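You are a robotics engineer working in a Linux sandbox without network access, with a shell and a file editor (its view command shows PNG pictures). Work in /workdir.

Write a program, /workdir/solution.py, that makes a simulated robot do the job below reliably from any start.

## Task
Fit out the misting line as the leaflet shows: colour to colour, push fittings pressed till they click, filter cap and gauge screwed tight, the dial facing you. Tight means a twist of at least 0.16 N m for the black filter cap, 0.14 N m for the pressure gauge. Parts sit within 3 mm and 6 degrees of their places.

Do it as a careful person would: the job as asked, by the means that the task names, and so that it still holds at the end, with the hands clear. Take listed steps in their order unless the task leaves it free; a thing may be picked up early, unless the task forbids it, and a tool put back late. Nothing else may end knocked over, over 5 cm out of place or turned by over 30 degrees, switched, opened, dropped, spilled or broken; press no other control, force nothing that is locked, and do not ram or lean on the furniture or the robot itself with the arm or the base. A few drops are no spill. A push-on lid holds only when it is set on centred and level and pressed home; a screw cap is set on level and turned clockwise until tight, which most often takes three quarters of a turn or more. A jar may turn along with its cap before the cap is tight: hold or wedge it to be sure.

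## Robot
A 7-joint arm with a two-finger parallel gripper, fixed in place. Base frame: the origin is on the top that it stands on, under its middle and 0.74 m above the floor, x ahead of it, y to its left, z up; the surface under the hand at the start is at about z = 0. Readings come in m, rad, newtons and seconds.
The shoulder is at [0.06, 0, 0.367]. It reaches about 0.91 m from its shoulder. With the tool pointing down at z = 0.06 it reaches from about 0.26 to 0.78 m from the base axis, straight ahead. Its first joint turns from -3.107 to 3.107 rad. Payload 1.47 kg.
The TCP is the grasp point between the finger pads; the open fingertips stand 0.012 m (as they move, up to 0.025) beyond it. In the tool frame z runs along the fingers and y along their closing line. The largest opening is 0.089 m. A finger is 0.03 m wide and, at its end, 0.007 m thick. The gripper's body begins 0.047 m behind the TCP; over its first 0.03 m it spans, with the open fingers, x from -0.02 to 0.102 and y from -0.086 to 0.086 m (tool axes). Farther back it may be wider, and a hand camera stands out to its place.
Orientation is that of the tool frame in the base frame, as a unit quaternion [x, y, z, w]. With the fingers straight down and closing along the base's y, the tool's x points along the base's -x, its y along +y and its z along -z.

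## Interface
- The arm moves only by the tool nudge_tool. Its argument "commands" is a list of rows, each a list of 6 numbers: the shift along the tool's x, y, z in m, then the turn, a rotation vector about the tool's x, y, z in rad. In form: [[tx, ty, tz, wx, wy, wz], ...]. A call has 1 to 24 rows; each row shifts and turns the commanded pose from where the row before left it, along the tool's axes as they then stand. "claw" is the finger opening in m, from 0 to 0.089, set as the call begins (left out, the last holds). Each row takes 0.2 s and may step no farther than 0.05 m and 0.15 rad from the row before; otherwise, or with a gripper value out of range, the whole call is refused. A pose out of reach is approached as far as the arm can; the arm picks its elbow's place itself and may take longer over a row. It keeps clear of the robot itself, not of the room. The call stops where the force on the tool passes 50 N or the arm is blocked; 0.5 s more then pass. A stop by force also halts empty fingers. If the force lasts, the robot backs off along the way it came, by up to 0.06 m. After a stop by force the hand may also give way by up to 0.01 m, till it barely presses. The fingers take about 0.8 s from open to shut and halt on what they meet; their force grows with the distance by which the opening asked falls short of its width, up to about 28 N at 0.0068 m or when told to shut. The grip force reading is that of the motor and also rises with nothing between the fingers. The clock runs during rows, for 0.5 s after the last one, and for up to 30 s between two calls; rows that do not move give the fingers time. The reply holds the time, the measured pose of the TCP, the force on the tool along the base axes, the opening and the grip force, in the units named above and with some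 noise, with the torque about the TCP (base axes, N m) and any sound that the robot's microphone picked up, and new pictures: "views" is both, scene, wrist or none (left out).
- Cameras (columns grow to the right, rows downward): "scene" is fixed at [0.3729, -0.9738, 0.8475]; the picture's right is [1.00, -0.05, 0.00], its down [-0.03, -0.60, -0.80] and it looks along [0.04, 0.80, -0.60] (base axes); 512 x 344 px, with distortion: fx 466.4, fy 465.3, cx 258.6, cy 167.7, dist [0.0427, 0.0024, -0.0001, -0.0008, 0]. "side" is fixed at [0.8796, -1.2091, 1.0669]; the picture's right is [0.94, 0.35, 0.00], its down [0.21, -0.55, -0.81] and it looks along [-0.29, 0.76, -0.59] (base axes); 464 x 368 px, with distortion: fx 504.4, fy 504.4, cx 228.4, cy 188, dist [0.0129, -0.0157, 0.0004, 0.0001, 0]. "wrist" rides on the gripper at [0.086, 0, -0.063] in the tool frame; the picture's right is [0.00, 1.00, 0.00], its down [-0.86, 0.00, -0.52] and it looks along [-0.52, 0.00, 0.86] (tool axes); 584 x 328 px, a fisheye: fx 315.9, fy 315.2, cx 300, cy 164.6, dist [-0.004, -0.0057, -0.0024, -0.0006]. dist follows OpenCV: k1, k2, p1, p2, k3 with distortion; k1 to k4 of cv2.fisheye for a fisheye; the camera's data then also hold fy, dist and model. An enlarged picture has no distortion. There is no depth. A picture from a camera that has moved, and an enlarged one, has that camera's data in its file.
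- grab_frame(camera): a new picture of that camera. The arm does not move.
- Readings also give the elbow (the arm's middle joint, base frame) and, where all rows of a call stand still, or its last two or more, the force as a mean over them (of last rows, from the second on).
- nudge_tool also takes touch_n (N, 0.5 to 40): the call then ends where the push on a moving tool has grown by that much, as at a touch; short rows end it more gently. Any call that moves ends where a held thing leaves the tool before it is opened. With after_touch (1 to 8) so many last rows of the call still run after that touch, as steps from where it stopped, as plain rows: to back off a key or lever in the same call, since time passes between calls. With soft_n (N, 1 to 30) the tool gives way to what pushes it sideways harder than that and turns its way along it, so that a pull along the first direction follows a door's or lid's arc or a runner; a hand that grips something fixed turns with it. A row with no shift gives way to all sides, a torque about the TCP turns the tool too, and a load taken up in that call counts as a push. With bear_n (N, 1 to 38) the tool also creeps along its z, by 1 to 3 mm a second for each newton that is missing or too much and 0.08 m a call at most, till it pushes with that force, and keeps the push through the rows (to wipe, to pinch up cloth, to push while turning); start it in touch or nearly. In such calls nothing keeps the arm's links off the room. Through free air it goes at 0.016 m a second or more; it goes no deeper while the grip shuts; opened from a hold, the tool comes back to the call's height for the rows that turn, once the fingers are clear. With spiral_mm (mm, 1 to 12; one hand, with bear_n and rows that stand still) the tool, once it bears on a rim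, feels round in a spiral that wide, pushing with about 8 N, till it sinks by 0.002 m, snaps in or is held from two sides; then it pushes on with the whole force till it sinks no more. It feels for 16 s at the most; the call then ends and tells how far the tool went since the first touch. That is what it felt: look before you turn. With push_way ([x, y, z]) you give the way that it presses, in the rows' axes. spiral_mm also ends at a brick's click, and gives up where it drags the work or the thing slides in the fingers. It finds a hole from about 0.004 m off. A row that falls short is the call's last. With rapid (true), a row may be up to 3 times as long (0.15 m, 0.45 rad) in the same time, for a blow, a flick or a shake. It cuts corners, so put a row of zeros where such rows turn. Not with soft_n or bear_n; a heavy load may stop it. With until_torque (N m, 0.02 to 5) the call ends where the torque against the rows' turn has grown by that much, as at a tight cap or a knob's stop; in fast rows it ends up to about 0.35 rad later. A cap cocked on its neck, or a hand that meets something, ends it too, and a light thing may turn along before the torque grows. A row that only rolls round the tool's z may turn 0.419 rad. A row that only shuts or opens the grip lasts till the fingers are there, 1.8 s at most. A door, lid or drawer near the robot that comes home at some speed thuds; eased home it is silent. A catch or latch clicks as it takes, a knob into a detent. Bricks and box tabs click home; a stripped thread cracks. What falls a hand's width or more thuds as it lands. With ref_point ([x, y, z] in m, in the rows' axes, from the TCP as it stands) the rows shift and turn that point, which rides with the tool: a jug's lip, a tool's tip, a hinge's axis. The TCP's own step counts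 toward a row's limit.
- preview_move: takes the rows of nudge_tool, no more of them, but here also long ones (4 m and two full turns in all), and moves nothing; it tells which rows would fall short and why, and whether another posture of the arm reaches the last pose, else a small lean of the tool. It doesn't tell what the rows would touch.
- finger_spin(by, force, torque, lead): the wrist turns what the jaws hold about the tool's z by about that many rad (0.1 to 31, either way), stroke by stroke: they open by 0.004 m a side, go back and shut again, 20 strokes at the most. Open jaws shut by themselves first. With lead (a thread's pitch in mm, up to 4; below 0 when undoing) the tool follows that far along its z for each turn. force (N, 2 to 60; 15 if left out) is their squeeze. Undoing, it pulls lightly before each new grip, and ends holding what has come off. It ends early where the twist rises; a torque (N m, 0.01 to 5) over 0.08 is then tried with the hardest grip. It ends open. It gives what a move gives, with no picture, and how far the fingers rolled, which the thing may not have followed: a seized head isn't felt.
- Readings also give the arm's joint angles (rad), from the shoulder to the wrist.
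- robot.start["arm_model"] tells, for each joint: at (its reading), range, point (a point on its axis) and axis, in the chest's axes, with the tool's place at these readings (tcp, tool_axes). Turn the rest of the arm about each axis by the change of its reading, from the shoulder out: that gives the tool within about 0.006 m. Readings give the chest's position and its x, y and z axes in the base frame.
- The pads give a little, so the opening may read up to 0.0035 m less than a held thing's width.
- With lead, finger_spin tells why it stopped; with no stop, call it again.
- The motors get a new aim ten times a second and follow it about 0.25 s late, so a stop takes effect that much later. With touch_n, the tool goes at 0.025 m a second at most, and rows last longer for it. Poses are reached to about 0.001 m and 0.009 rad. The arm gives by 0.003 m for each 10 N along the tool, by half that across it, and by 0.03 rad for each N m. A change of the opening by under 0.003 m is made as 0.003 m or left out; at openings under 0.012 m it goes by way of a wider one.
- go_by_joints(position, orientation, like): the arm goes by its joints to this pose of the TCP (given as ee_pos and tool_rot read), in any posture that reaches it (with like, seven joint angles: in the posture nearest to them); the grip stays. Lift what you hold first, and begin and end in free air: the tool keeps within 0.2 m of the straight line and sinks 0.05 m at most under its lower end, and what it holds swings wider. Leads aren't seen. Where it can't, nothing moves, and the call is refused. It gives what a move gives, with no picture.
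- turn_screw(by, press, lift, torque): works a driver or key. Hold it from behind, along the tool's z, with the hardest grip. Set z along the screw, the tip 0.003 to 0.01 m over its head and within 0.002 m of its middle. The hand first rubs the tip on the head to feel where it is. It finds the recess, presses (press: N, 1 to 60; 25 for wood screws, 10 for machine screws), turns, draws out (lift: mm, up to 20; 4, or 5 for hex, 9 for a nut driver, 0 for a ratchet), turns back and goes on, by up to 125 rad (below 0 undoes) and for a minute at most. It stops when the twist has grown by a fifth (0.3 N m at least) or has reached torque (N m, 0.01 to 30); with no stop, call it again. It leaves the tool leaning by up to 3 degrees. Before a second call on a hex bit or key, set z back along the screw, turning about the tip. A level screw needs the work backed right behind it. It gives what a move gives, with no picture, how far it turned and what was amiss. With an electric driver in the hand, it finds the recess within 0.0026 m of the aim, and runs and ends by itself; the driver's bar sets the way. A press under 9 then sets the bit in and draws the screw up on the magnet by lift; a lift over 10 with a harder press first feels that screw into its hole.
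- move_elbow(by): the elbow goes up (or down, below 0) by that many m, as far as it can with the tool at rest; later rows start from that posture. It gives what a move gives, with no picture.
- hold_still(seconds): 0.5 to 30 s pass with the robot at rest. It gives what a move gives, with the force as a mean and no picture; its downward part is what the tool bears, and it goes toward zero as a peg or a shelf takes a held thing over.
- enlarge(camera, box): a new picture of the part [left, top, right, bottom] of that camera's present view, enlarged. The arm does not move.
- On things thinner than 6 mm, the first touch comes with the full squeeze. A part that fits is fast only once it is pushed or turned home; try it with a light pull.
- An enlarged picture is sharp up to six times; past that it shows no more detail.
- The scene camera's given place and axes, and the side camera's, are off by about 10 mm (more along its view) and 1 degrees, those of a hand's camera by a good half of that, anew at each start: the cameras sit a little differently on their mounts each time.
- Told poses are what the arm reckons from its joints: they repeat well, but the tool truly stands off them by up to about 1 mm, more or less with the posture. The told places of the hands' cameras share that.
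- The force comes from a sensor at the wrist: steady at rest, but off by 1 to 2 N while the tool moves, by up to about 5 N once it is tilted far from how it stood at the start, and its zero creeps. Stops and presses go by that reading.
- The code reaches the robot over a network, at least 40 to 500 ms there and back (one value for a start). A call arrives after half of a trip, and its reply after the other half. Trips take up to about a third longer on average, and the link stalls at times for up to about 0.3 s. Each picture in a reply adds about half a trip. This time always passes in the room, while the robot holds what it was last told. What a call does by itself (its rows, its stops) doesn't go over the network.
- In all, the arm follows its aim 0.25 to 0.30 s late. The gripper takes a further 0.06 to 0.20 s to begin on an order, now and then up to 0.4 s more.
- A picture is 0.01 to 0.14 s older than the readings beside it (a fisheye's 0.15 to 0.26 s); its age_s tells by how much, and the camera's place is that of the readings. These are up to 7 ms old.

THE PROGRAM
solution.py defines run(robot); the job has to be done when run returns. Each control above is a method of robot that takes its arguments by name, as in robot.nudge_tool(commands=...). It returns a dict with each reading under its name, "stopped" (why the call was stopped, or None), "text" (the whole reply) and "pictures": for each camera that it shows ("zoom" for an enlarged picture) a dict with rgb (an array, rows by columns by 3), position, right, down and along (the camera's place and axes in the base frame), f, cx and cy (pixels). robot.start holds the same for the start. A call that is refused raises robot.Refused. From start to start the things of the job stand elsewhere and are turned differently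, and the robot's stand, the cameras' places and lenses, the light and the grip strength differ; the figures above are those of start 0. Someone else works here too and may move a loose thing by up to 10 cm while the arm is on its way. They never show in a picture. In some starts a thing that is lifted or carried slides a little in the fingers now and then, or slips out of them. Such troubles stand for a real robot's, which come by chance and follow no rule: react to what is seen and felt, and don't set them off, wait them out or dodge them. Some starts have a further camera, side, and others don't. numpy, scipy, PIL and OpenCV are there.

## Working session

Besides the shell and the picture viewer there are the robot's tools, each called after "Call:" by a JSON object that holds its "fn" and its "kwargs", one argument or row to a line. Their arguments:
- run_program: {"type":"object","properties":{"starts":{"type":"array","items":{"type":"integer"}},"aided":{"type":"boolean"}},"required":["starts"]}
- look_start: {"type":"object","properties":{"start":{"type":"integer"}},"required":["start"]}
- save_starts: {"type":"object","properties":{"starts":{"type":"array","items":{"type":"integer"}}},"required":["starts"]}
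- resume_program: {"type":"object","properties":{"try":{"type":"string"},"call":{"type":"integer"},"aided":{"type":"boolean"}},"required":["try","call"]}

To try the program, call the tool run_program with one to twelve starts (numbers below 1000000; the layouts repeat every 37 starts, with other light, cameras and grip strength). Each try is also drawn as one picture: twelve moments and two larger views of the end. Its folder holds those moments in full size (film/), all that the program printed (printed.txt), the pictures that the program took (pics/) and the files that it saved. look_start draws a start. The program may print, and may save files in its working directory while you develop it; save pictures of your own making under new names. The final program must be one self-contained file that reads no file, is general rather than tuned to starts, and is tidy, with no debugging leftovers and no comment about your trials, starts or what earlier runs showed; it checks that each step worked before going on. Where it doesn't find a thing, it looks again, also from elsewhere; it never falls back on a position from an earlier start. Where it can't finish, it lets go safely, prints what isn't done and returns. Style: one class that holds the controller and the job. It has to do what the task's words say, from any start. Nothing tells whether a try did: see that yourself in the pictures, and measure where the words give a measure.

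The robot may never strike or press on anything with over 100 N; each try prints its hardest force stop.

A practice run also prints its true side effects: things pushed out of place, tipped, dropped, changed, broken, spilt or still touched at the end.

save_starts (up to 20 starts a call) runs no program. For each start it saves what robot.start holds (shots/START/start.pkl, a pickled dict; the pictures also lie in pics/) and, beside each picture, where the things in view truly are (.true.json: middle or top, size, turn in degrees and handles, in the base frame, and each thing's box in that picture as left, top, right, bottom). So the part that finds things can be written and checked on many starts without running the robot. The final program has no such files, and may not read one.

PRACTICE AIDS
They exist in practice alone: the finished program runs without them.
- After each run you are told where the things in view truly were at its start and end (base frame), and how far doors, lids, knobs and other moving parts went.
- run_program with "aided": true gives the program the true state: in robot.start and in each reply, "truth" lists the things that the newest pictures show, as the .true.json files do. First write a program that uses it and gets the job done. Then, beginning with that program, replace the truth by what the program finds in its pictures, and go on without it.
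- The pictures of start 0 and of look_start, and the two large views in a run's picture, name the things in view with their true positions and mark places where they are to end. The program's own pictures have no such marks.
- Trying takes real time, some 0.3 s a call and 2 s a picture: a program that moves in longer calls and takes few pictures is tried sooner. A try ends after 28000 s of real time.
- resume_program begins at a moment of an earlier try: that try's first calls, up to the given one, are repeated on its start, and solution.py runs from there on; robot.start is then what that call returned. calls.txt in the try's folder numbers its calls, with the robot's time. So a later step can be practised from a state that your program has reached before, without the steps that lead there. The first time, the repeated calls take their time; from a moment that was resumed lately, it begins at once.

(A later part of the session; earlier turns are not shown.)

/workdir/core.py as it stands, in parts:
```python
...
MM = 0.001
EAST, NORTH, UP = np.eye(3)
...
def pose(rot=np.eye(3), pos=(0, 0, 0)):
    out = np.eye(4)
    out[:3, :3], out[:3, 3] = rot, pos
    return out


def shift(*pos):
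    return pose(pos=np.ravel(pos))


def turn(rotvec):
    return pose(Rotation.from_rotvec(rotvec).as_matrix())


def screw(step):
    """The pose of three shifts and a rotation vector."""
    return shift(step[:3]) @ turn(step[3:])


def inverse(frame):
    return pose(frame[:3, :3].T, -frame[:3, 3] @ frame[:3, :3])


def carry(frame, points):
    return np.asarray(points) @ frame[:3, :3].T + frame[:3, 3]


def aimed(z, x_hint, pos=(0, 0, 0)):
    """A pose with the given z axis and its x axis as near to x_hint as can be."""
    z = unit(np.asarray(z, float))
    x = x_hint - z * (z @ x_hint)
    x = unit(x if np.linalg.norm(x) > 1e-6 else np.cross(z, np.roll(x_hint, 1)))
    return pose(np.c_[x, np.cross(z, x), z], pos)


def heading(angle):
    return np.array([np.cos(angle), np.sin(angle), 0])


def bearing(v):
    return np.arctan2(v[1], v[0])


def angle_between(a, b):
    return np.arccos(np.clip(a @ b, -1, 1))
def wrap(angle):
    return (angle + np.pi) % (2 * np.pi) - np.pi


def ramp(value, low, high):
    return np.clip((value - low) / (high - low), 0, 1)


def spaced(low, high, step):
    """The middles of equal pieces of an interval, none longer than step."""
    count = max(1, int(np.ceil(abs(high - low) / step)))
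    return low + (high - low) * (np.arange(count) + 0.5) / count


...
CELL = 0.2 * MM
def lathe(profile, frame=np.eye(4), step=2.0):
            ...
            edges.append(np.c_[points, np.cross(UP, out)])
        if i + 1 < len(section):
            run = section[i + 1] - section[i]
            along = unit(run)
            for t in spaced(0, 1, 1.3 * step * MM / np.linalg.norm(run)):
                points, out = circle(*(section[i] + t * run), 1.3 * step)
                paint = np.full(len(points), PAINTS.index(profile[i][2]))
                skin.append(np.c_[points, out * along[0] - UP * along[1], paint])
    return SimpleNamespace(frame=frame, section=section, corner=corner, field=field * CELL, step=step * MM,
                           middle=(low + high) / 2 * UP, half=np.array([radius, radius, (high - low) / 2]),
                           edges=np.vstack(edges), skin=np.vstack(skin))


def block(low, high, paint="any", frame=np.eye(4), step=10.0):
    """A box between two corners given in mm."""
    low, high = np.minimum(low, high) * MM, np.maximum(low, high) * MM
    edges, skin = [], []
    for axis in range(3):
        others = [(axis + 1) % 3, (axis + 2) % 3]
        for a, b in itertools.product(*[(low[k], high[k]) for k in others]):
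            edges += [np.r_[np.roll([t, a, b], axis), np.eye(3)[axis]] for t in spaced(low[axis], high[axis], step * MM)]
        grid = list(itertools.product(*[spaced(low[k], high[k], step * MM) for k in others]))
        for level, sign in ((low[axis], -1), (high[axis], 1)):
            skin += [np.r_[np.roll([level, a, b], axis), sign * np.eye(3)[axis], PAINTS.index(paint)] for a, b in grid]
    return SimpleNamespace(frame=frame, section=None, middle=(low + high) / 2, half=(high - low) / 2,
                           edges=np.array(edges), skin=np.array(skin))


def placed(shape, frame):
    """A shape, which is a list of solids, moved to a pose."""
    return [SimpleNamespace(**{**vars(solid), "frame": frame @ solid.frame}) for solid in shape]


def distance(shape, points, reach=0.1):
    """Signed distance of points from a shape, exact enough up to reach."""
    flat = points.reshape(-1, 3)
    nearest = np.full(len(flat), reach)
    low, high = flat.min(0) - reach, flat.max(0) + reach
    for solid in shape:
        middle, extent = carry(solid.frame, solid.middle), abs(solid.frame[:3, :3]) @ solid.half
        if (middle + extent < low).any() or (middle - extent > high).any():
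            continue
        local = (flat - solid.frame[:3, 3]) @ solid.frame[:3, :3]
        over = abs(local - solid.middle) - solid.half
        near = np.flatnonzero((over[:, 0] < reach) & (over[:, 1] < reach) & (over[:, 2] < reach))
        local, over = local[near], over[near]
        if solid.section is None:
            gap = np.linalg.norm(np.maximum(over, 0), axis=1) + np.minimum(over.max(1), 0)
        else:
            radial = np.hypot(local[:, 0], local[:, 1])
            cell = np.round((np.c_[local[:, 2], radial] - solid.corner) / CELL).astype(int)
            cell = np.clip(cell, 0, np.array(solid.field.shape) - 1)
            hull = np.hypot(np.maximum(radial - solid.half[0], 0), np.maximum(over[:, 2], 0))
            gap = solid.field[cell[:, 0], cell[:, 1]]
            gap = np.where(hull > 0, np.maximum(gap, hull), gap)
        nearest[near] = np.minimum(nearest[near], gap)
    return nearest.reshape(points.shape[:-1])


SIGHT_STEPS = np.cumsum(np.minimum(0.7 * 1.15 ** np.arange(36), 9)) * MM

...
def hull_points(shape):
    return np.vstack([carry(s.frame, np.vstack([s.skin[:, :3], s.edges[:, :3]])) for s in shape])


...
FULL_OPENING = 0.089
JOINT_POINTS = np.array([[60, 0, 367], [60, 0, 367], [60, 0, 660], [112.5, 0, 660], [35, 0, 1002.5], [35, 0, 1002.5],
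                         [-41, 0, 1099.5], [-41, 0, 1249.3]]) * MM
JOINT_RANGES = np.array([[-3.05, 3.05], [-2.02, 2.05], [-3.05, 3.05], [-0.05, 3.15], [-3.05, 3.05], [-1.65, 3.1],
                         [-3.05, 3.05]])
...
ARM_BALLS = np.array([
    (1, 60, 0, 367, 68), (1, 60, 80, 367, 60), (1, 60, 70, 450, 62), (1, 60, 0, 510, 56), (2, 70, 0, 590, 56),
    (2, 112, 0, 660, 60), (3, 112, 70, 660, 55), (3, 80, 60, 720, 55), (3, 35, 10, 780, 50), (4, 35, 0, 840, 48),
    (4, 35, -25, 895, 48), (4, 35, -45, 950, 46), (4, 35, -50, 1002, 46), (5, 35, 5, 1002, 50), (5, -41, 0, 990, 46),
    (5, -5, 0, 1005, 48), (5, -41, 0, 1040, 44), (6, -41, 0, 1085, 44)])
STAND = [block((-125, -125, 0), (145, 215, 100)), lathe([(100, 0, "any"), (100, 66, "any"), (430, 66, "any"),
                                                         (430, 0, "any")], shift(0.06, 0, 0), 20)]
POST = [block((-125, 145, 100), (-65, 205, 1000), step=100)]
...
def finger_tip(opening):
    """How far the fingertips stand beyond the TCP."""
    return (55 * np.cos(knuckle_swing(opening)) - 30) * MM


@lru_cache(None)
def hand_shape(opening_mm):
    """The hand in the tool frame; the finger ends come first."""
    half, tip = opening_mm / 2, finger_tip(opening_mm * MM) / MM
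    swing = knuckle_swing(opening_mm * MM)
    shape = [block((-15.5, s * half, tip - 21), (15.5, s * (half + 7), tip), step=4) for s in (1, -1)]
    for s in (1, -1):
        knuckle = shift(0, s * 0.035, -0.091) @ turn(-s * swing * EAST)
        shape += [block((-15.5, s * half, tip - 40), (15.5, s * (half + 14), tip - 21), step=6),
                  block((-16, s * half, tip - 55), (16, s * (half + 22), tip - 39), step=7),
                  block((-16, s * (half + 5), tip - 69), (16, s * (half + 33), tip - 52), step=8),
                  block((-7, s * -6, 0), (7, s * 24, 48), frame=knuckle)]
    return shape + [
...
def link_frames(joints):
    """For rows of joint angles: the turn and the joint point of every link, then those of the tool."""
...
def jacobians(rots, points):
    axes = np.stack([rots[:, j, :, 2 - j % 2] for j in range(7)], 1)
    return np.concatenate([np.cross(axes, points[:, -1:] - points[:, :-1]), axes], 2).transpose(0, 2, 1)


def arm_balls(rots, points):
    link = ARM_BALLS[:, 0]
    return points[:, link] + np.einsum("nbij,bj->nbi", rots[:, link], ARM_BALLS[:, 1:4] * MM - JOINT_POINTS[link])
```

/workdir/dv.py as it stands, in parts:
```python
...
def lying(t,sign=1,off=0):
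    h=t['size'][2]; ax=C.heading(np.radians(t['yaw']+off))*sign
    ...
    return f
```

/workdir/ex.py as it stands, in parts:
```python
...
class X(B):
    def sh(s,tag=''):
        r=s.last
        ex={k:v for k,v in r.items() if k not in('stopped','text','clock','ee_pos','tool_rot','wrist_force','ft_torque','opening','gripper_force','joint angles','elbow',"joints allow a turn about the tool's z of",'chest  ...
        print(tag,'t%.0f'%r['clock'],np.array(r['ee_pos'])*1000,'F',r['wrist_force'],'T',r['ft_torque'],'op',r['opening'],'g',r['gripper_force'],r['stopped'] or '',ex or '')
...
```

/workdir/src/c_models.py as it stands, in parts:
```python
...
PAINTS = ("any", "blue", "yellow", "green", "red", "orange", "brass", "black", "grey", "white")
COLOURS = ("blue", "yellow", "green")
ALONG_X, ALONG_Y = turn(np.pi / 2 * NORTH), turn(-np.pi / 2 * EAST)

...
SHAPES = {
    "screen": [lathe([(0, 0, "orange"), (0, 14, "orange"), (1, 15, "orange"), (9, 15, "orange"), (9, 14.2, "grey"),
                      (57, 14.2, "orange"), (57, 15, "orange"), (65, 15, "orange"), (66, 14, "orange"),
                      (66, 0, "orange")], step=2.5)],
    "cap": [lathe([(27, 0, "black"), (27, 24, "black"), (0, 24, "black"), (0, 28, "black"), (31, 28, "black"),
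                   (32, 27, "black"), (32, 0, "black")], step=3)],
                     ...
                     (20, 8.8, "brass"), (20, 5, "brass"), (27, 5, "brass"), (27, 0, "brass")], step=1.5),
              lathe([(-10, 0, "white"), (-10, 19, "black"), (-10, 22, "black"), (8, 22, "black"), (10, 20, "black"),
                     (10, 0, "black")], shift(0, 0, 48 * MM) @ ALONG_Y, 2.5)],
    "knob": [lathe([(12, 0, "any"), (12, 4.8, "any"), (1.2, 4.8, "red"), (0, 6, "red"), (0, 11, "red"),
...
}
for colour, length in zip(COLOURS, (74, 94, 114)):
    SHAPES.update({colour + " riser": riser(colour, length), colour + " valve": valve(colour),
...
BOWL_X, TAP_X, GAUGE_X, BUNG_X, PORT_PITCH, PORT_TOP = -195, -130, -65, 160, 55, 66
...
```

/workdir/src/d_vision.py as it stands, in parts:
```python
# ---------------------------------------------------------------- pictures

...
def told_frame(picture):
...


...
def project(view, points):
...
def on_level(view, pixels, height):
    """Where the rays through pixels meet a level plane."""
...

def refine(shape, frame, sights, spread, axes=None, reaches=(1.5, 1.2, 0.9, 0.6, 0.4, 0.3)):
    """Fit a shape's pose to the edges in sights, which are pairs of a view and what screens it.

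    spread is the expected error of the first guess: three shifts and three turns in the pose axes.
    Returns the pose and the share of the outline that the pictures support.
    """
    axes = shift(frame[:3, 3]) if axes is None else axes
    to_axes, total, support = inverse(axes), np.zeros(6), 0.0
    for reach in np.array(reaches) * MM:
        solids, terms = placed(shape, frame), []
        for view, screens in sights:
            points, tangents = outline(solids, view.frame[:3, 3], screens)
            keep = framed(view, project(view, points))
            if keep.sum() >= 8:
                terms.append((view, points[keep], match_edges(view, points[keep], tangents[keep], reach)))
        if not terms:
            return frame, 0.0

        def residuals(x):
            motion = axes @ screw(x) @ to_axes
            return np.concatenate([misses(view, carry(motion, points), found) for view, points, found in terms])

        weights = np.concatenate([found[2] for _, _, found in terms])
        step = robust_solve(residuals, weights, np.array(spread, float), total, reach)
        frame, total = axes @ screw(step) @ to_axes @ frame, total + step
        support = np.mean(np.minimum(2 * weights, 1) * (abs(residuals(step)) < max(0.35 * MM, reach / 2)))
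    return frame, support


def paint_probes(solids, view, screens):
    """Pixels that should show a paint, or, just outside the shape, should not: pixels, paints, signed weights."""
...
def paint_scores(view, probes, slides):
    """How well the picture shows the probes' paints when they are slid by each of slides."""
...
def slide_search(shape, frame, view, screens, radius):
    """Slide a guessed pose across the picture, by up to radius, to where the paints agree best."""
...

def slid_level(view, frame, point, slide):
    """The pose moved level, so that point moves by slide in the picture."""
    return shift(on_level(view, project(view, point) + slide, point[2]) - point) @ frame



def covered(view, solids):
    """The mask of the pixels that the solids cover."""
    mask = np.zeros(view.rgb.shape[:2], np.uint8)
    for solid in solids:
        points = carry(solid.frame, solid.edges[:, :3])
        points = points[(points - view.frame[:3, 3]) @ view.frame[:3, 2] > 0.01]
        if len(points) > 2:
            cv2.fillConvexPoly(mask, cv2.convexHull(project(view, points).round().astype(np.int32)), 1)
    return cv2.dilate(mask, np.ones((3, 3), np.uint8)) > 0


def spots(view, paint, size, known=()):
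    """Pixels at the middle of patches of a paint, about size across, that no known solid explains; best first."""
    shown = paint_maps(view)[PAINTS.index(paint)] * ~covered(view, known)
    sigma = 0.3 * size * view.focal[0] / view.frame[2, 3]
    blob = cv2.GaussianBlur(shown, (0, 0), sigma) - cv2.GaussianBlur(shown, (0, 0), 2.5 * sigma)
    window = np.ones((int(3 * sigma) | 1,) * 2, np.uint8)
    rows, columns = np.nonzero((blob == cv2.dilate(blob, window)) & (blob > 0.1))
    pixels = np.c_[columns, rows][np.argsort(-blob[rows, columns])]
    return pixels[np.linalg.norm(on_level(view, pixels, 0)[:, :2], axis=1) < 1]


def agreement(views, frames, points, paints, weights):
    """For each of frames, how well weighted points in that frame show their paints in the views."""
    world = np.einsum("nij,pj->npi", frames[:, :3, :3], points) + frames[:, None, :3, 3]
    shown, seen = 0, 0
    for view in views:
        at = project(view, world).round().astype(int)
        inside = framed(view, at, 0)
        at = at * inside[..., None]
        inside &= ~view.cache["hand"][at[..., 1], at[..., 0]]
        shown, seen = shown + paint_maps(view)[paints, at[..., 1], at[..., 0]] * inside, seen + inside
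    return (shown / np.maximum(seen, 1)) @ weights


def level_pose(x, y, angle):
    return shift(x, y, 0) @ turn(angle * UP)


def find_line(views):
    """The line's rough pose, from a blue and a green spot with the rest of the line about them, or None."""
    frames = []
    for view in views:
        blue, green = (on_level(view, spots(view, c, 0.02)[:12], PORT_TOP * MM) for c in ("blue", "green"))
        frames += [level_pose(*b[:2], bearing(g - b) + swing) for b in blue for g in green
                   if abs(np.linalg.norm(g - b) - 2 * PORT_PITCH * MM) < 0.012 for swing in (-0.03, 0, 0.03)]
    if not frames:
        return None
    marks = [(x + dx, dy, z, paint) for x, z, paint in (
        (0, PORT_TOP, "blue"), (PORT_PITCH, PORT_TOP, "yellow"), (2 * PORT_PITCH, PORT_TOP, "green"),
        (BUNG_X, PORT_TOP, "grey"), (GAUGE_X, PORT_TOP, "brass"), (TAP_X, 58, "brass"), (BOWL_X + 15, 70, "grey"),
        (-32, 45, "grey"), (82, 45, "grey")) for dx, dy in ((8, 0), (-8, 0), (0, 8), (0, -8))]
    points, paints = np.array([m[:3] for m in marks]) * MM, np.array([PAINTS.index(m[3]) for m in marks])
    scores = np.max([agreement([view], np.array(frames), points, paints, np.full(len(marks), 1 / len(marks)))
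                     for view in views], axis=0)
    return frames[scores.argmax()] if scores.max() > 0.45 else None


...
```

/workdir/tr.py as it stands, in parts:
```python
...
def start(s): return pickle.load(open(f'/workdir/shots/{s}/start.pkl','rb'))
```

View /workdir/v/a.png

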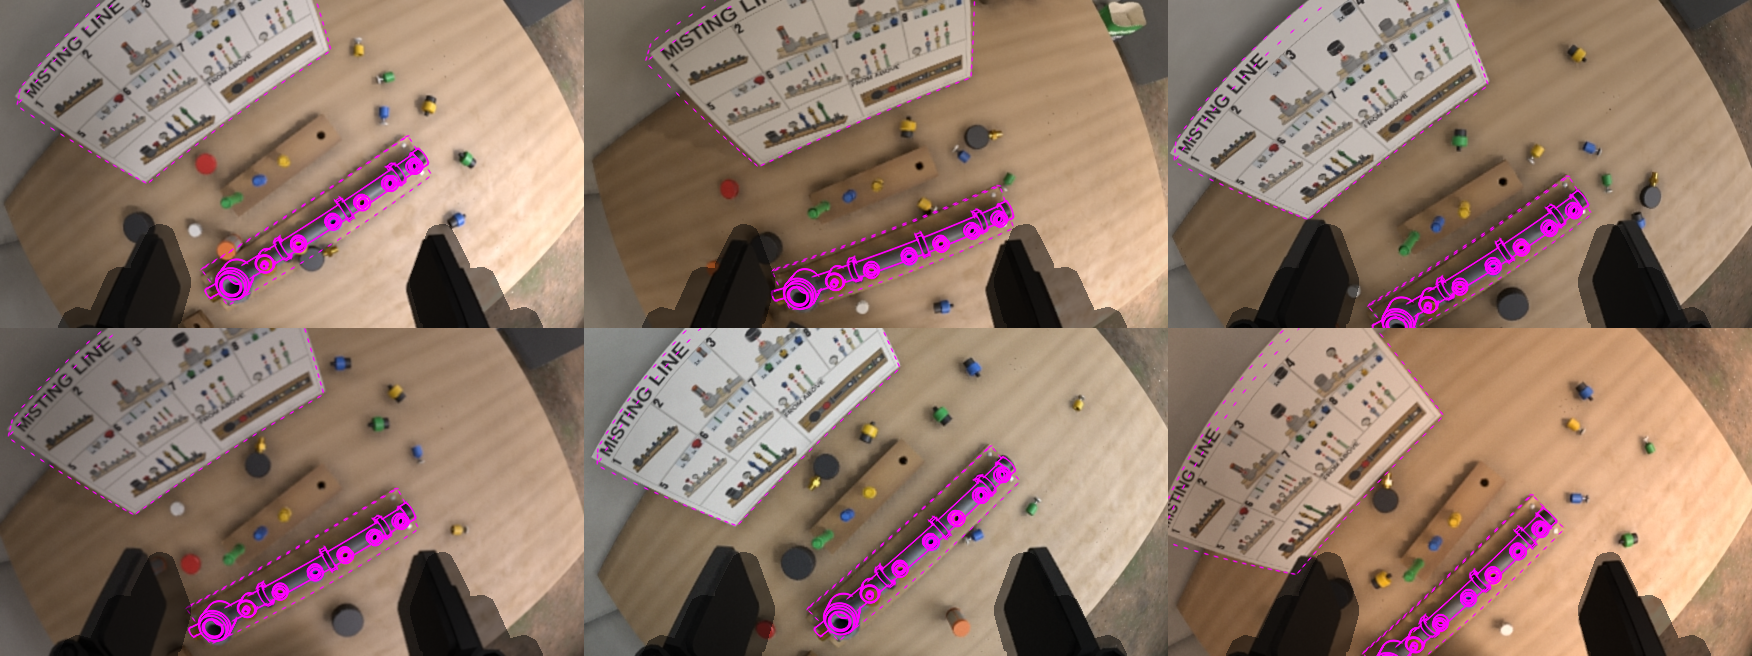

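```bash
cd /workdir && python3 - <<'E'
import tr,numpy as np,core as C
from scipy.spatial.transform import Rotation as Ro
M=[]
for s in range(37):
    st=tr.start(s);w=st['pictures']['wrist'];m=C.inverse(C.pose(Ro.from_quat(st['tool_rot']).as_matrix(),st['ee_pos']))@C.told_frame(w)
    M.append(np.r_[m[:3,3],m[:3,2],w['f'],w['cx'],w['cy'],w['rgb'].shape[:2]])
M=np.array(M);np.set_printoptions(precision=4,suppress=True,linewidth=150);print(M.min(0),M.max(0),sep='\n')
s=open('src/b_solids.py').read()
a=s.index('def distance');b=s.index('SIGHT_STEPS')
s=s[:a]+'''def bounded(solid):
    """The solid with the corners of its bounding box in the frame that it is placed in."""
    middle, extent = carry(solid.frame, solid.middle), abs(solid.frame[:3, :3]) @ solid.half
    solid.bounds = np.array([middle - extent, middle + extent])
    return solid


def distance(shape, points, reach=0.1):
    """Signed distance of points from a shape, exact enough up to reach."""
    flat = points.reshape(-1, 3)
    nearest, columns = np.full(len(flat), reach), flat.T.copy()
    bounds = np.reshape([solid.bounds for solid in shape], (-1, 2, 3)) + [[-reach], [reach]]
    for index in np.flatnonzero(((bounds[:, 0] < columns.max(1)) & (bounds[:, 1] > columns.min(1))).all(1)):
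        solid, (low, high) = shape[index], bounds[index]
        near = np.flatnonzero((columns[2] < high[2]) & (columns[0] > low[0]) & (columns[0] < high[0])
                              & (columns[1] > low[1]) & (columns[1] < high[1]) & (columns[2] > low[2]))
        if not len(near):
            continue
        local = (flat[near] - solid.frame[:3, 3]) @ solid.frame[:3, :3]
        over = abs(local - solid.middle) - solid.half
        if solid.section is None:
            gap = np.linalg.norm(np.maximum(over, 0), axis=1) + np.minimum(over.max(1), 0)
        else:
            radial = np.hypot(local[:, 0], local[:, 1])
            cell = np.round((np.c_[local[:, 2], radial] - solid.corner) / CELL).astype(int)
            cell = np.clip(cell, 0, np.array(solid.field.shape) - 1)
            hull = np.hypot(np.maximum(radial - solid.half[0], 0), np.maximum(over[:, 2], 0))
            gap = solid.field[cell[:, 0], cell[:, 1]]
            gap = np.where(hull > 0, np.maximum(gap, hull), gap)
        nearest[near] = np.minimum(nearest[near], gap)
    return nearest.reshape(points.shape[:-1])


'''+s[b:]
s=s.replace('''    return SimpleNamespace(frame=frame, section=section, corner=corner, field=field * CELL, step=step * MM,
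                           middle=(low + high) / 2 * UP, half=np.array([radius, radius, (high - low) / 2]),
                           edges=np.vstack(edges), skin=np.vstack(skin))''','''    return bounded(SimpleNamespace(frame=frame, section=section, corner=corner, field=field * CELL, step=step * MM,
                                   middle=(low + high) / 2 * UP, half=np.array([radius, radius, (high - low) / 2]),
                                   edges=np.vstack(edges), skin=np.vstack(skin)))''')
s=s.replace('''    return SimpleNamespace(frame=frame, section=None, middle=(low + high) / 2, half=(high - low) / 2,
                           edges=np.array(edges), skin=np.array(skin))''','''    return bounded(SimpleNamespace(frame=frame, section=None, middle=(low + high) / 2, half=(high - low) / 2,
                                   edges=np.array(edges), skin=np.array(skin)))''')
s=s.replace('return [SimpleNamespace(**{**vars(solid), "frame": frame @ solid.frame}) for solid in shape]','return [bounded(SimpleNamespace(**{**vars(solid), "frame": frame @ solid.frame})) for solid in shape]')
open('src/b_solids.py','w').write(s)
s=open('src/a_head.py').read()
s=s.replace('''    return np.asarray(points) @ frame[:3, :3].T + frame[:3, 3]
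''','''    return np.asarray(points) @ frame[:3, :3].T + frame[:3, 3]


def carry_each(frames, points):
    return points @ frames[:, :3, :3].transpose(0, 2, 1) + frames[:, None, :3, 3]


def level_pose(x, y, angle):
    return shift(x, y, 0) @ turn(angle * UP)


def about(point, rotvec):
    """The motion that turns space about a point."""
    return shift(point) @ turn(rotvec) @ shift(-np.asarray(point))


def twist(frame):
    """The inverse of screw."""
    return np.r_[frame[:3, 3], Rotation.from_matrix(frame[:3, :3]).as_rotvec()]
''')
open('src/a_head.py','w').write(s)
s=open('src/d_vision.py').read()
a=s.index('def level_pose');b=s.index('def find_line')
s=s[:a]+s[b:]
s=s.replace('np.einsum("nij,pj->npi", frames[:, :3, :3], points) + frames[:, None, :3, 3]','carry_each(frames, points)')
s=s.replace('view.cache["hand"][at[..., 1], at[..., 0]]','view.hidden[at[..., 1], at[..., 0]]').replace('* ~covered(view, known)','* ~(covered(view, known) | view.hidden)')
a=s.index('def slid_level');b=s.index('def covered')
s=s[:a]+'''def best_fit(shape, guesses, view, screens, radius, spread, axes=None):
    """The best of guessed poses once slid across the picture and refined, with its merit from 0 to 1.

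    Without axes the shape rests on something and slides level; with them it slides across the line of sight.
    """
    middle, tries = shape[-1].bounds.mean(0), []
    for guess in guesses:
        score, slide = slide_search(shape, guess, view, screens, radius)
        point = carry(guess, middle)
        if axes is None:
            move = on_level(view, project(view, point) + slide, point[2]) - point
        else:
            move = view.frame[:3, :2] @ (slide / view.focal) * ((point - view.frame[:3, 3]) @ view.frame[:3, 2])
        tries.append((score, shift(move) @ guess))
    tries.sort(key=lambda entry: -entry[0])
    best = SimpleNamespace(merit=0.0, frame=guesses[0])
    for score, guess in tries[:4]:
        if score > max(0.1, tries[0][0] - 0.15):
            pivot = pose(np.eye(3) if axes is None else axes[:3, :3], carry(guess, middle))
            frame, support = refine(shape, guess, [(view, screens)], spread, pivot)
            probes = paint_probes(placed(shape, frame), view, screens)
            paint = max(0, paint_scores(view, probes, np.zeros((1, 2)))[0]) if probes else 0
            if np.sqrt(paint * support) > best.merit:
                best = SimpleNamespace(merit=np.sqrt(paint * support), frame=frame, paint=paint, support=support)
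    return best


'''+s[b:]
s=s.replace("reaches=(1.5, 1.2, 0.9, 0.6, 0.4, 0.3)","reaches=(3, 2.2, 1.6, 1.2, 0.9, 0.6, 0.4, 0.3)")
open('src/d_vision.py','w').write(s)
s=open('src/c_models.py').read()
s=s.replace('shift(0, 0, 48 * MM) @ ALONG_Y, 2.5)','shift(0, 0, 48 * MM) @ ALONG_X, 2.5)').replace('ALONG_X, ALONG_Y = turn(np.pi / 2 * NORTH), turn(-np.pi / 2 * EAST)','ALONG_X = turn(np.pi / 2 * NORTH)')
s=s.replace('''(-10, 0, "white"), (-10, 19, "black"), (-10, 22, "black"), (8, 22, "black"), (10, 20, "black"),''','''(-10, 0, "white"), (-10, 19, "any"), (-10, 22, "black"), (7.5, 22, "black"), (10, 20, "black"),''')
s=s.rstrip()+'''
# Kept clear, in the line's frame: the bung's stand past the bowl and the wall behind the leaflet.
SURROUNDS = [block((-357, -57, 0), (-303, -3, 21)), block((-1500, 470, 0), (1500, 600, 1500), step=500)]


def part(x, seat, rim, base, paint, bands):
    """A part's place on the line: its foot when home and when it meets its base. Bands: low, high, radius, cost."""
    return SimpleNamespace(seat=shift(x * MM, 0, seat * MM), travel=(rim - seat) * MM, base=base, paint=paint,
                           bands=bands)


PARTS = {
    "screen": part(BOWL_X, 22, 75, "bowl", "orange", [(57, 65, 15, 0)]),
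    "cap": part(BOWL_X, 63, 88, "bowl", "black", [(8, 31, 28.5, 0)]),
    "gauge": part(GAUGE_X, 54, PORT_TOP, "gauge", "black", [(48, 48, 22, 0), (12, 20, 8.8, 1)]),
    "knob": part(TAP_X, 58, 69, "tap", "red", [(13.5, 23, 18.5, 0)]),
    "bung": part(BUNG_X, 54, PORT_TOP, "bung", "white", [(13, 25, 11.3, 0)]),
}
LINES = [(c, i * PORT_PITCH, n, PORT_TOP - 13 + n) for i, (c, n) in enumerate(zip(COLOURS, RISER_LENGTHS))]
PARTS.update({c + " riser": part(x, PORT_TOP - 13, PORT_TOP, c, c, [(n - 11, n - 1, 5, 0), (n - 40, n - 17, 7, 0.6)])
              for c, x, n, top in LINES})
PARTS.update({c + " valve": part(x, top - 11, top, c + " riser", c, [(13.5, 26, 13, 0)]) for c, x, n, top in LINES})
PARTS.update({c + " nozzle": part(x, top + 17, top + 26, c + " valve", c, [(0, 16, 9, 0)]) for c, x, n, top in LINES})


def middle_of(name):
    return SHAPES[name][-1].bounds.mean(0)


def length_of(name):
    return SHAPES[name][-1].bounds[1, 2]


def rest_poses(name, point, floor, headings=18):
    """The ways in which a part can rest on a floor with its middle over a point: upright, upside down, lying."""
    turns = [aimed(heading(angle), side * UP) for angle in spaced(0, 2 * np.pi, 2 * np.pi / headings)
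             for side in ((1, -1) if name == "gauge" else (1,))]
    if name != "gauge":
        turns = [np.eye(4), turn(np.pi * EAST)] + turns
    frames = [shift(point[0], point[1], 0) @ rot @ shift(-middle_of(name)) for rot in turns]
    return [shift(0, 0, floor - min(s.bounds[0, 2] for s in placed(SHAPES[name], frame))) @ frame for frame in frames]


'''
s=s.replace('zip(COLOURS, (74, 94, 114))','zip(COLOURS, RISER_LENGTHS)').replace('COLOURS = ("blue", "yellow", "green")','COLOURS, RISER_LENGTHS = ("blue", "yellow", "green"), (74, 94, 114)')
open('src/c_models.py','w').write(s)
E
cat >> src/e_robot.py <<'E'
def solve_joints(frames, joints, rounds=30, relax=1.0):
    """Joint angles that bring the tool to frames, starting from joints, and what each misses by."""
    joints, scale = np.array(joints, float), np.repeat([1, 0.3], 3)
    for left in range(rounds, -1, -1):
        rots, points = link_frames(joints)
        spin = Rotation.from_matrix(frames[:, :3, :3] @ rots[:, -1].transpose(0, 2, 1)).as_rotvec()
        error = np.c_[frames[:, :3, 3] - points[:, -1], spin] * scale
        if not left:
            return joints, np.linalg.norm(error, axis=1)
        jacobian = jacobians(rots, points) * scale[:, None]
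        drift = np.clip(joints, *(JOINT_RANGES.T + [[0.4], [-0.4]])) - joints
        drift[:, 2] -= 0.1 * joints[:, 2]
        drift *= 0.5 * relax * (left > 6)
        push = np.linalg.solve(jacobian @ jacobian.transpose(0, 2, 1) + 1e-4 * np.eye(6),
                               error[..., None] - jacobian @ drift[..., None])
        step = drift + (jacobian.transpose(0, 2, 1) @ push)[..., 0]
        joints += step / np.maximum(1, 2 * abs(step).max(1, keepdims=True))
        if relax:
            joints[:, ::2] = wrap(joints[:, ::2])
        joints[:, 1::2] = np.clip(joints[:, 1::2], *JOINT_RANGES[1::2].T)


def moved_joints(joints, frames):
    """Joint angles at frames that lie near the tool's pose at joints, without a change of posture."""
    return solve_joints(frames, np.broadcast_to(joints, (len(frames), 7)), 12, 0)


def arm_gaps(joints, obstacles):
    """How far the arm's links keep off the obstacles, the bench, the robot's stand and the robot itself."""
    rots, points = link_frames(joints)
    balls, radii = arm_balls(rots, points), ARM_BALLS[:, 4] * MM
    hand = HAND_BALLS[:, :3] * MM @ rots[:, -1].transpose(0, 2, 1) + points[:, -1:]
    room = np.minimum(distance(obstacles + STAND, balls[:, 8:], 0.12), balls[:, 8:, 2]) - radii[8:]
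    post = distance(POST, balls, 0.12) - radii - 0.015
    wrist = np.linalg.norm(balls[:, 11:, None] - balls[:, None, :5], axis=3) - radii[11:, None] - radii[:5]
    folded = np.linalg.norm(hand[:, :, None] - balls[:, None, :12], axis=3) - HAND_BALLS[:, 3:] * MM - radii[:12]
    return np.min([gaps.reshape(len(joints), -1).min(1) for gaps in (room, post, wrist, folded)], axis=0)


def strain(joints, obstacles):
    """The cost of postures: near joint limits, stretched out, twisted or close to something."""
    margins = np.minimum(joints - JOINT_RANGES[:, 0], JOINT_RANGES[:, 1] - joints) + [0, 0, 0, 0.1, 0, 0, 0]
    gaps = arm_gaps(joints, obstacles)
    cost = (ramp(margins, 0.5, 0.1).sum(1) + 1.5 * ramp(gaps, 0.05, 0.01) + ramp(joints[:, 3], 0.8, 0.3)
            + 0.15 * abs(joints[:, 2]) + 0.1 * abs(joints[:, 4]))
    return np.where((margins.min(1) > 0.12) & (gaps > 0.01) & (joints[:, 3] > 0.3), cost, np.inf)


def postures(frames, obstacles, now):
    """The best joint angles for each of frames and their cost, infinite where there are none."""
    seeds = np.array([(-0.7 * swing, 0.2, swing, 1.9, roll, 1, 0) for swing in (-0.8, 0, 0.8)
                      for roll in (-1.5, 0, 1.5, 3)][:, ] if False else
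                     [(-0.7 * swing, 0.2, swing, 1.9, roll, 1, 0) for swing in (-0.8, 0, 0.8) for roll in (-1.5, 0, 1.5, 3)])
    wrists = carry_each(frames, -0.25 * UP[None])[:, 0]
    seeds = seeds + np.arctan2(wrists[:, 1], wrists[:, 0] - JOINT_POINTS[0, 0])[:, None, None] * np.eye(7)[0]
    joints, miss = solve_joints(np.repeat(frames, seeds.shape[1], 0), seeds.reshape(-1, 7))
    cost = np.where(miss < 1e-3, strain(joints, obstacles) + 0.02 * abs(joints - now).sum(1), np.inf)
    best = cost.reshape(len(frames), -1).argmin(1) + np.arange(len(frames)) * seeds.shape[1]
    return joints[best], cost[best]


E
python3 - <<'E'
s=open('/workdir/src/e_robot.py').read()
a=s.index('    seeds = np.array([(-0.7');b=s.index('    wrists =')
s=s[:a]+'''    seeds = np.array([(-0.7 * swing, 0.2, swing, 1.9, roll, 1, 0)
                      for swing in (-0.8, 0, 0.8) for roll in (-1.5, 0, 1.5, 3)])
'''+s[b:]
s=s.replace('STAND = [','HAND_BALLS = np.array([(0, 0, -110, 52), (0, 0, -55, 52), (0, 0, 0, 35), (92, 0, -76, 24)])\nSTAND = [')
s=s.replace('''@lru_cache(None)
def hand_points(opening_mm):
    return hull_points(hand_shape(opening_mm))
''','''@lru_cache(None)
def hand_points(opening_mm):
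    """Points on the hand, and the margin that each keeps for the coarseness of the model."""
    ends, rest = hull_points(hand_shape(opening_mm)[:2]), hull_points(hand_shape(opening_mm)[2:])
    return np.vstack([ends, rest]), np.r_[np.zeros(len(ends)), 4 * MM * ramp(rest[:, 2], 0, -0.06)]


def hand_gaps(frames, opening, obstacles, reach=0.015):
    """How far the hand, at each of frames, keeps off the obstacles."""
    points, margins = hand_points(round(opening / MM))
    return (distance(obstacles, carry_each(frames, points), reach + 4 * MM) - margins).min(1)
''')
open('/workdir/src/e_robot.py','w').write(s)
E
cat > src/f_grasps.py <<'E'
# ---------------------------------------------------------------- grasps

PITCHES = np.radians(np.arange(-165, 181, 15))
BENCH = [block((-2000, -2000, -100), (2000, 2000, 0), step=2000)]


def pinches(name):
    """Ways to pinch a part: closing direction, middle and half length of the line of touch, width, cost."""
    ways = []
    for low, high, radius, cost in PARTS[name].bands:
        touch = 8 * EAST if low == high else (high - low) / 2 * UP
        ways.append((NORTH, (low + high) / 2 * UP * MM, touch * MM, 2 * radius * MM, cost))
    if name == "gauge":
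        ways += [(np.array([0, np.cos(a), np.sin(a)]), middle_of(name), 8 * MM * EAST, 44 * MM, 0.5)
                 for a in (-0.8, -0.4, 0.4, 0.8)]
    elif length_of(name) < 0.07:
        ways.append((UP, middle_of(name), 4 * MM * EAST, length_of(name), 0.8))
    return ways


@lru_cache(None)
def grasps_of(name):
    """Tool poses in the part's frame at which the pads hold it and the hand touches it nowhere else."""
    found = []
    for way, (closing, middle, touch, width, cost) in enumerate(pinches(name)):
        tip, line = finger_tip(width), middle + np.linspace(-1, 1, 17)[:, None] * touch
        points, margins = hand_points(round(width / MM))
        for index, pitch in enumerate(PITCHES):
            base = pose(pos=middle) @ turn(pitch * closing) @ pose(np.c_[-EAST, closing, np.cross(closing, EAST)])
            for side, depth in itertools.product((0, -4, 4, -8, 8, -11, 11), (3, 4.5, 6, 8, 10, 13)):
                frame = base @ shift(side * MM, 0, depth * MM - tip)
                local = carry(inverse(frame), line)
                inside = np.minimum(15 * MM - abs(local[:, 0]), tip - local[:, 2])
                held = np.mean(inside > 1.5 * MM) * 2 * np.linalg.norm(touch)
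                if held > 5 * MM and inside.max() > 3.5 * MM and (
                        distance(SHAPES[name], carry(frame, points), 5 * MM) - margins).min() > -0.7 * MM:
                    price = cost + ramp(held, 0.013, 0.004) + 0.6 * ramp(inside.mean(), 0.008, 0.001) + 0.01 * abs(side)
                    found += [SimpleNamespace(frame=frame, width=width, opening=min(width + slack, FULL_OPENING),
                                              cost=price + extra, family=way * len(PITCHES) + index)
                              for slack, extra in ((14 * MM, 0), (7 * MM, 0.5))]
    return sorted(found, key=lambda grasp: grasp.cost)


def twins(name, frame):
    """Poses in which a resting part looks the same, each with the cost of gripping it that way."""
    axis = frame[:3, 2]
    if name == "gauge":
        return [(frame @ turn(roll * UP), 0) for roll in (0, np.pi)]
    if abs(axis[2]) > 0.7:
        return [(frame @ turn(roll * UP), 0) for roll in spaced(0, 2 * np.pi, 0.27)]
    return [(aimed(axis, UP, frame[:3, 3]) @ turn((roll + lean) * UP), 2 * abs(lean))
            for roll in (0, np.pi) for lean in (0, -0.25, 0.25, -0.5, 0.5)]


def stances(grasps, poses, obstacles, now, hover):
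    """What each grasp costs at each of a part's poses, which come with costs of their own.

    The table holds lower bounds from the arm's postures. Its function best(g) also weighs how close
    the hand comes to things, and gives the least cost of grasp g and the index of that pose.
    """
    frames = np.array([frame for frame, _ in poses]) @ np.array([grasp.frame for grasp in grasps])[:, None]
    corners = np.array([[np.vstack([np.array(list(itertools.product(*s.bounds.T))) for s in hand_shape(w)[:2]])
                         for w in (round(grasp.width / MM),)][0] for grasp in grasps])
    lowest = np.einsum("gpj,gcj->gpc", frames[:, :, 2, :3], corners).min(2) + frames[:, :, 2, 3]
    usable = (lowest > 1.3 * MM) & (frames[:, :, 2, 3] - 0.15 * frames[:, :, 2, 2] > 0.06) & (frames[:, :, 2, 2] < 0.1)
    bounds, joints = np.full(usable.shape, np.inf), np.zeros(usable.shape + (7,))
    rows, columns = np.nonzero(usable)
    if len(rows):
        families = np.array([grasp.family for grasp in grasps])
        _, first, group = np.unique(families[rows] * len(poses) + columns, return_index=True, return_inverse=True)
        sample_frames = frames[rows[first], columns[first]]
        angles, cost = postures(sample_frames, obstacles, now)
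        above, miss = solve_joints(shift(0, 0, hover) @ sample_frames, angles, 8, 0)
        cost = np.where((miss < 1e-3) & np.isfinite(strain(above, obstacles)), cost, np.inf)
        tilt = np.arccos(np.clip(-sample_frames[:, 2, 2], -1, 1))
        bounds[rows, columns], joints[rows, columns] = (cost + 0.6 * tilt ** 2)[group], angles[group]
        bounds += [cost for _, cost in poses]

    @lru_cache(None)
    def best(g):
        grasp, least = grasps[g], (np.inf, None)
        for p in np.argsort(bounds[g]):
            if bounds[g, p] >= least[0]:
                break
            least = min(least, (bounds[g, p] + crowding(frames[g, p], grasp, obstacles), p), key=lambda pair: pair[0])
        return least

    return SimpleNamespace(bounds=bounds, frames=frames, joints=joints, best=best)


def crowding(frame, grasp, obstacles):
    """The cost of how close the hand comes to things as it comes down to frame and shuts."""
    gap = hand_gaps(frame[None], grasp.opening, obstacles + STAND)[0]
    if gap < MM or hand_gaps(frame[None], grasp.width, BENCH)[0] < 1.2 * MM:
        return np.inf
    gap = min(gap, hand_gaps(frame[None], grasp.width, obstacles)[0], hand_gaps(
        np.array([shift(0, 0, height) @ frame for height in (0.015, 0.035)]), grasp.opening, obstacles + STAND).min())
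    return np.inf if gap < MM else 0.5 * ramp(gap, 0.015, 0.005) + 1.5 * ramp(gap, 0.005, 0.001)


def cheapest(grasps, *tables):
    """The grasp that costs least over the tables: its cost and index."""
    bounds = np.array([grasp.cost for grasp in grasps]) + sum(table.bounds.min(1) for table in tables)
    least = (np.inf, None)
    for g in np.argsort(bounds):
        if bounds[g] >= least[0] - 0.1:
            break
        cost = grasps[g].cost
        for table in tables:
            cost += table.best(g)[0] if cost < least[0] else 0
        least = min(least, (cost, g), key=lambda pair: pair[0])
    return least


E
python3 - <<'E'
s=open('/workdir/src/f_grasps.py').read()
a=s.index('    corners = np.array([[np.vstack');b=s.index('    lowest =')
s=s[:a]+'''    corners = np.array([[(x, side * (grasp.width / 2 + 7 * MM), finger_tip(grasp.width))
                         for x in (-15.5 * MM, 15.5 * MM) for side in (1, -1)] for grasp in grasps])
'''+s[b:]
open('/workdir/src/f_grasps.py','w').write(s)
E
./build.sh; python3 -c "
import core as C,time
for n in ['screen','cap','gauge','knob','bung','blue riser','blue valve','blue nozzle']:
    t=time.time();g=C.grasps_of(n);print(n,len(g),len(set(x.family for x in g)),round(g[0].cost,2),round(time.time()-t,1))
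print(len(C.hand_points(30)[0]))"
```

```text
[  0.0836  -0.0006  -0.063   -0.52    -0.0019   0.8542 315.9    300.     164.6    328.     584.    ]
[  0.0869   0.0001  -0.0599  -0.515    0.0023   0.8572 315.9    300.     164.6    328.     584.    ]
screen 3620 47 0.56 0.3
cap 2568 48 0.0 0.3
gauge 7564 125 0.0 1.0
knob 3920 48 0.39 0.3
bung 3920 48 0.11 0.3
blue riser 458 32 0.6 0.3
blue valve 3920 48 0.06 0.3
blue nozzle 3912 48 0.0 0.3
2618
```

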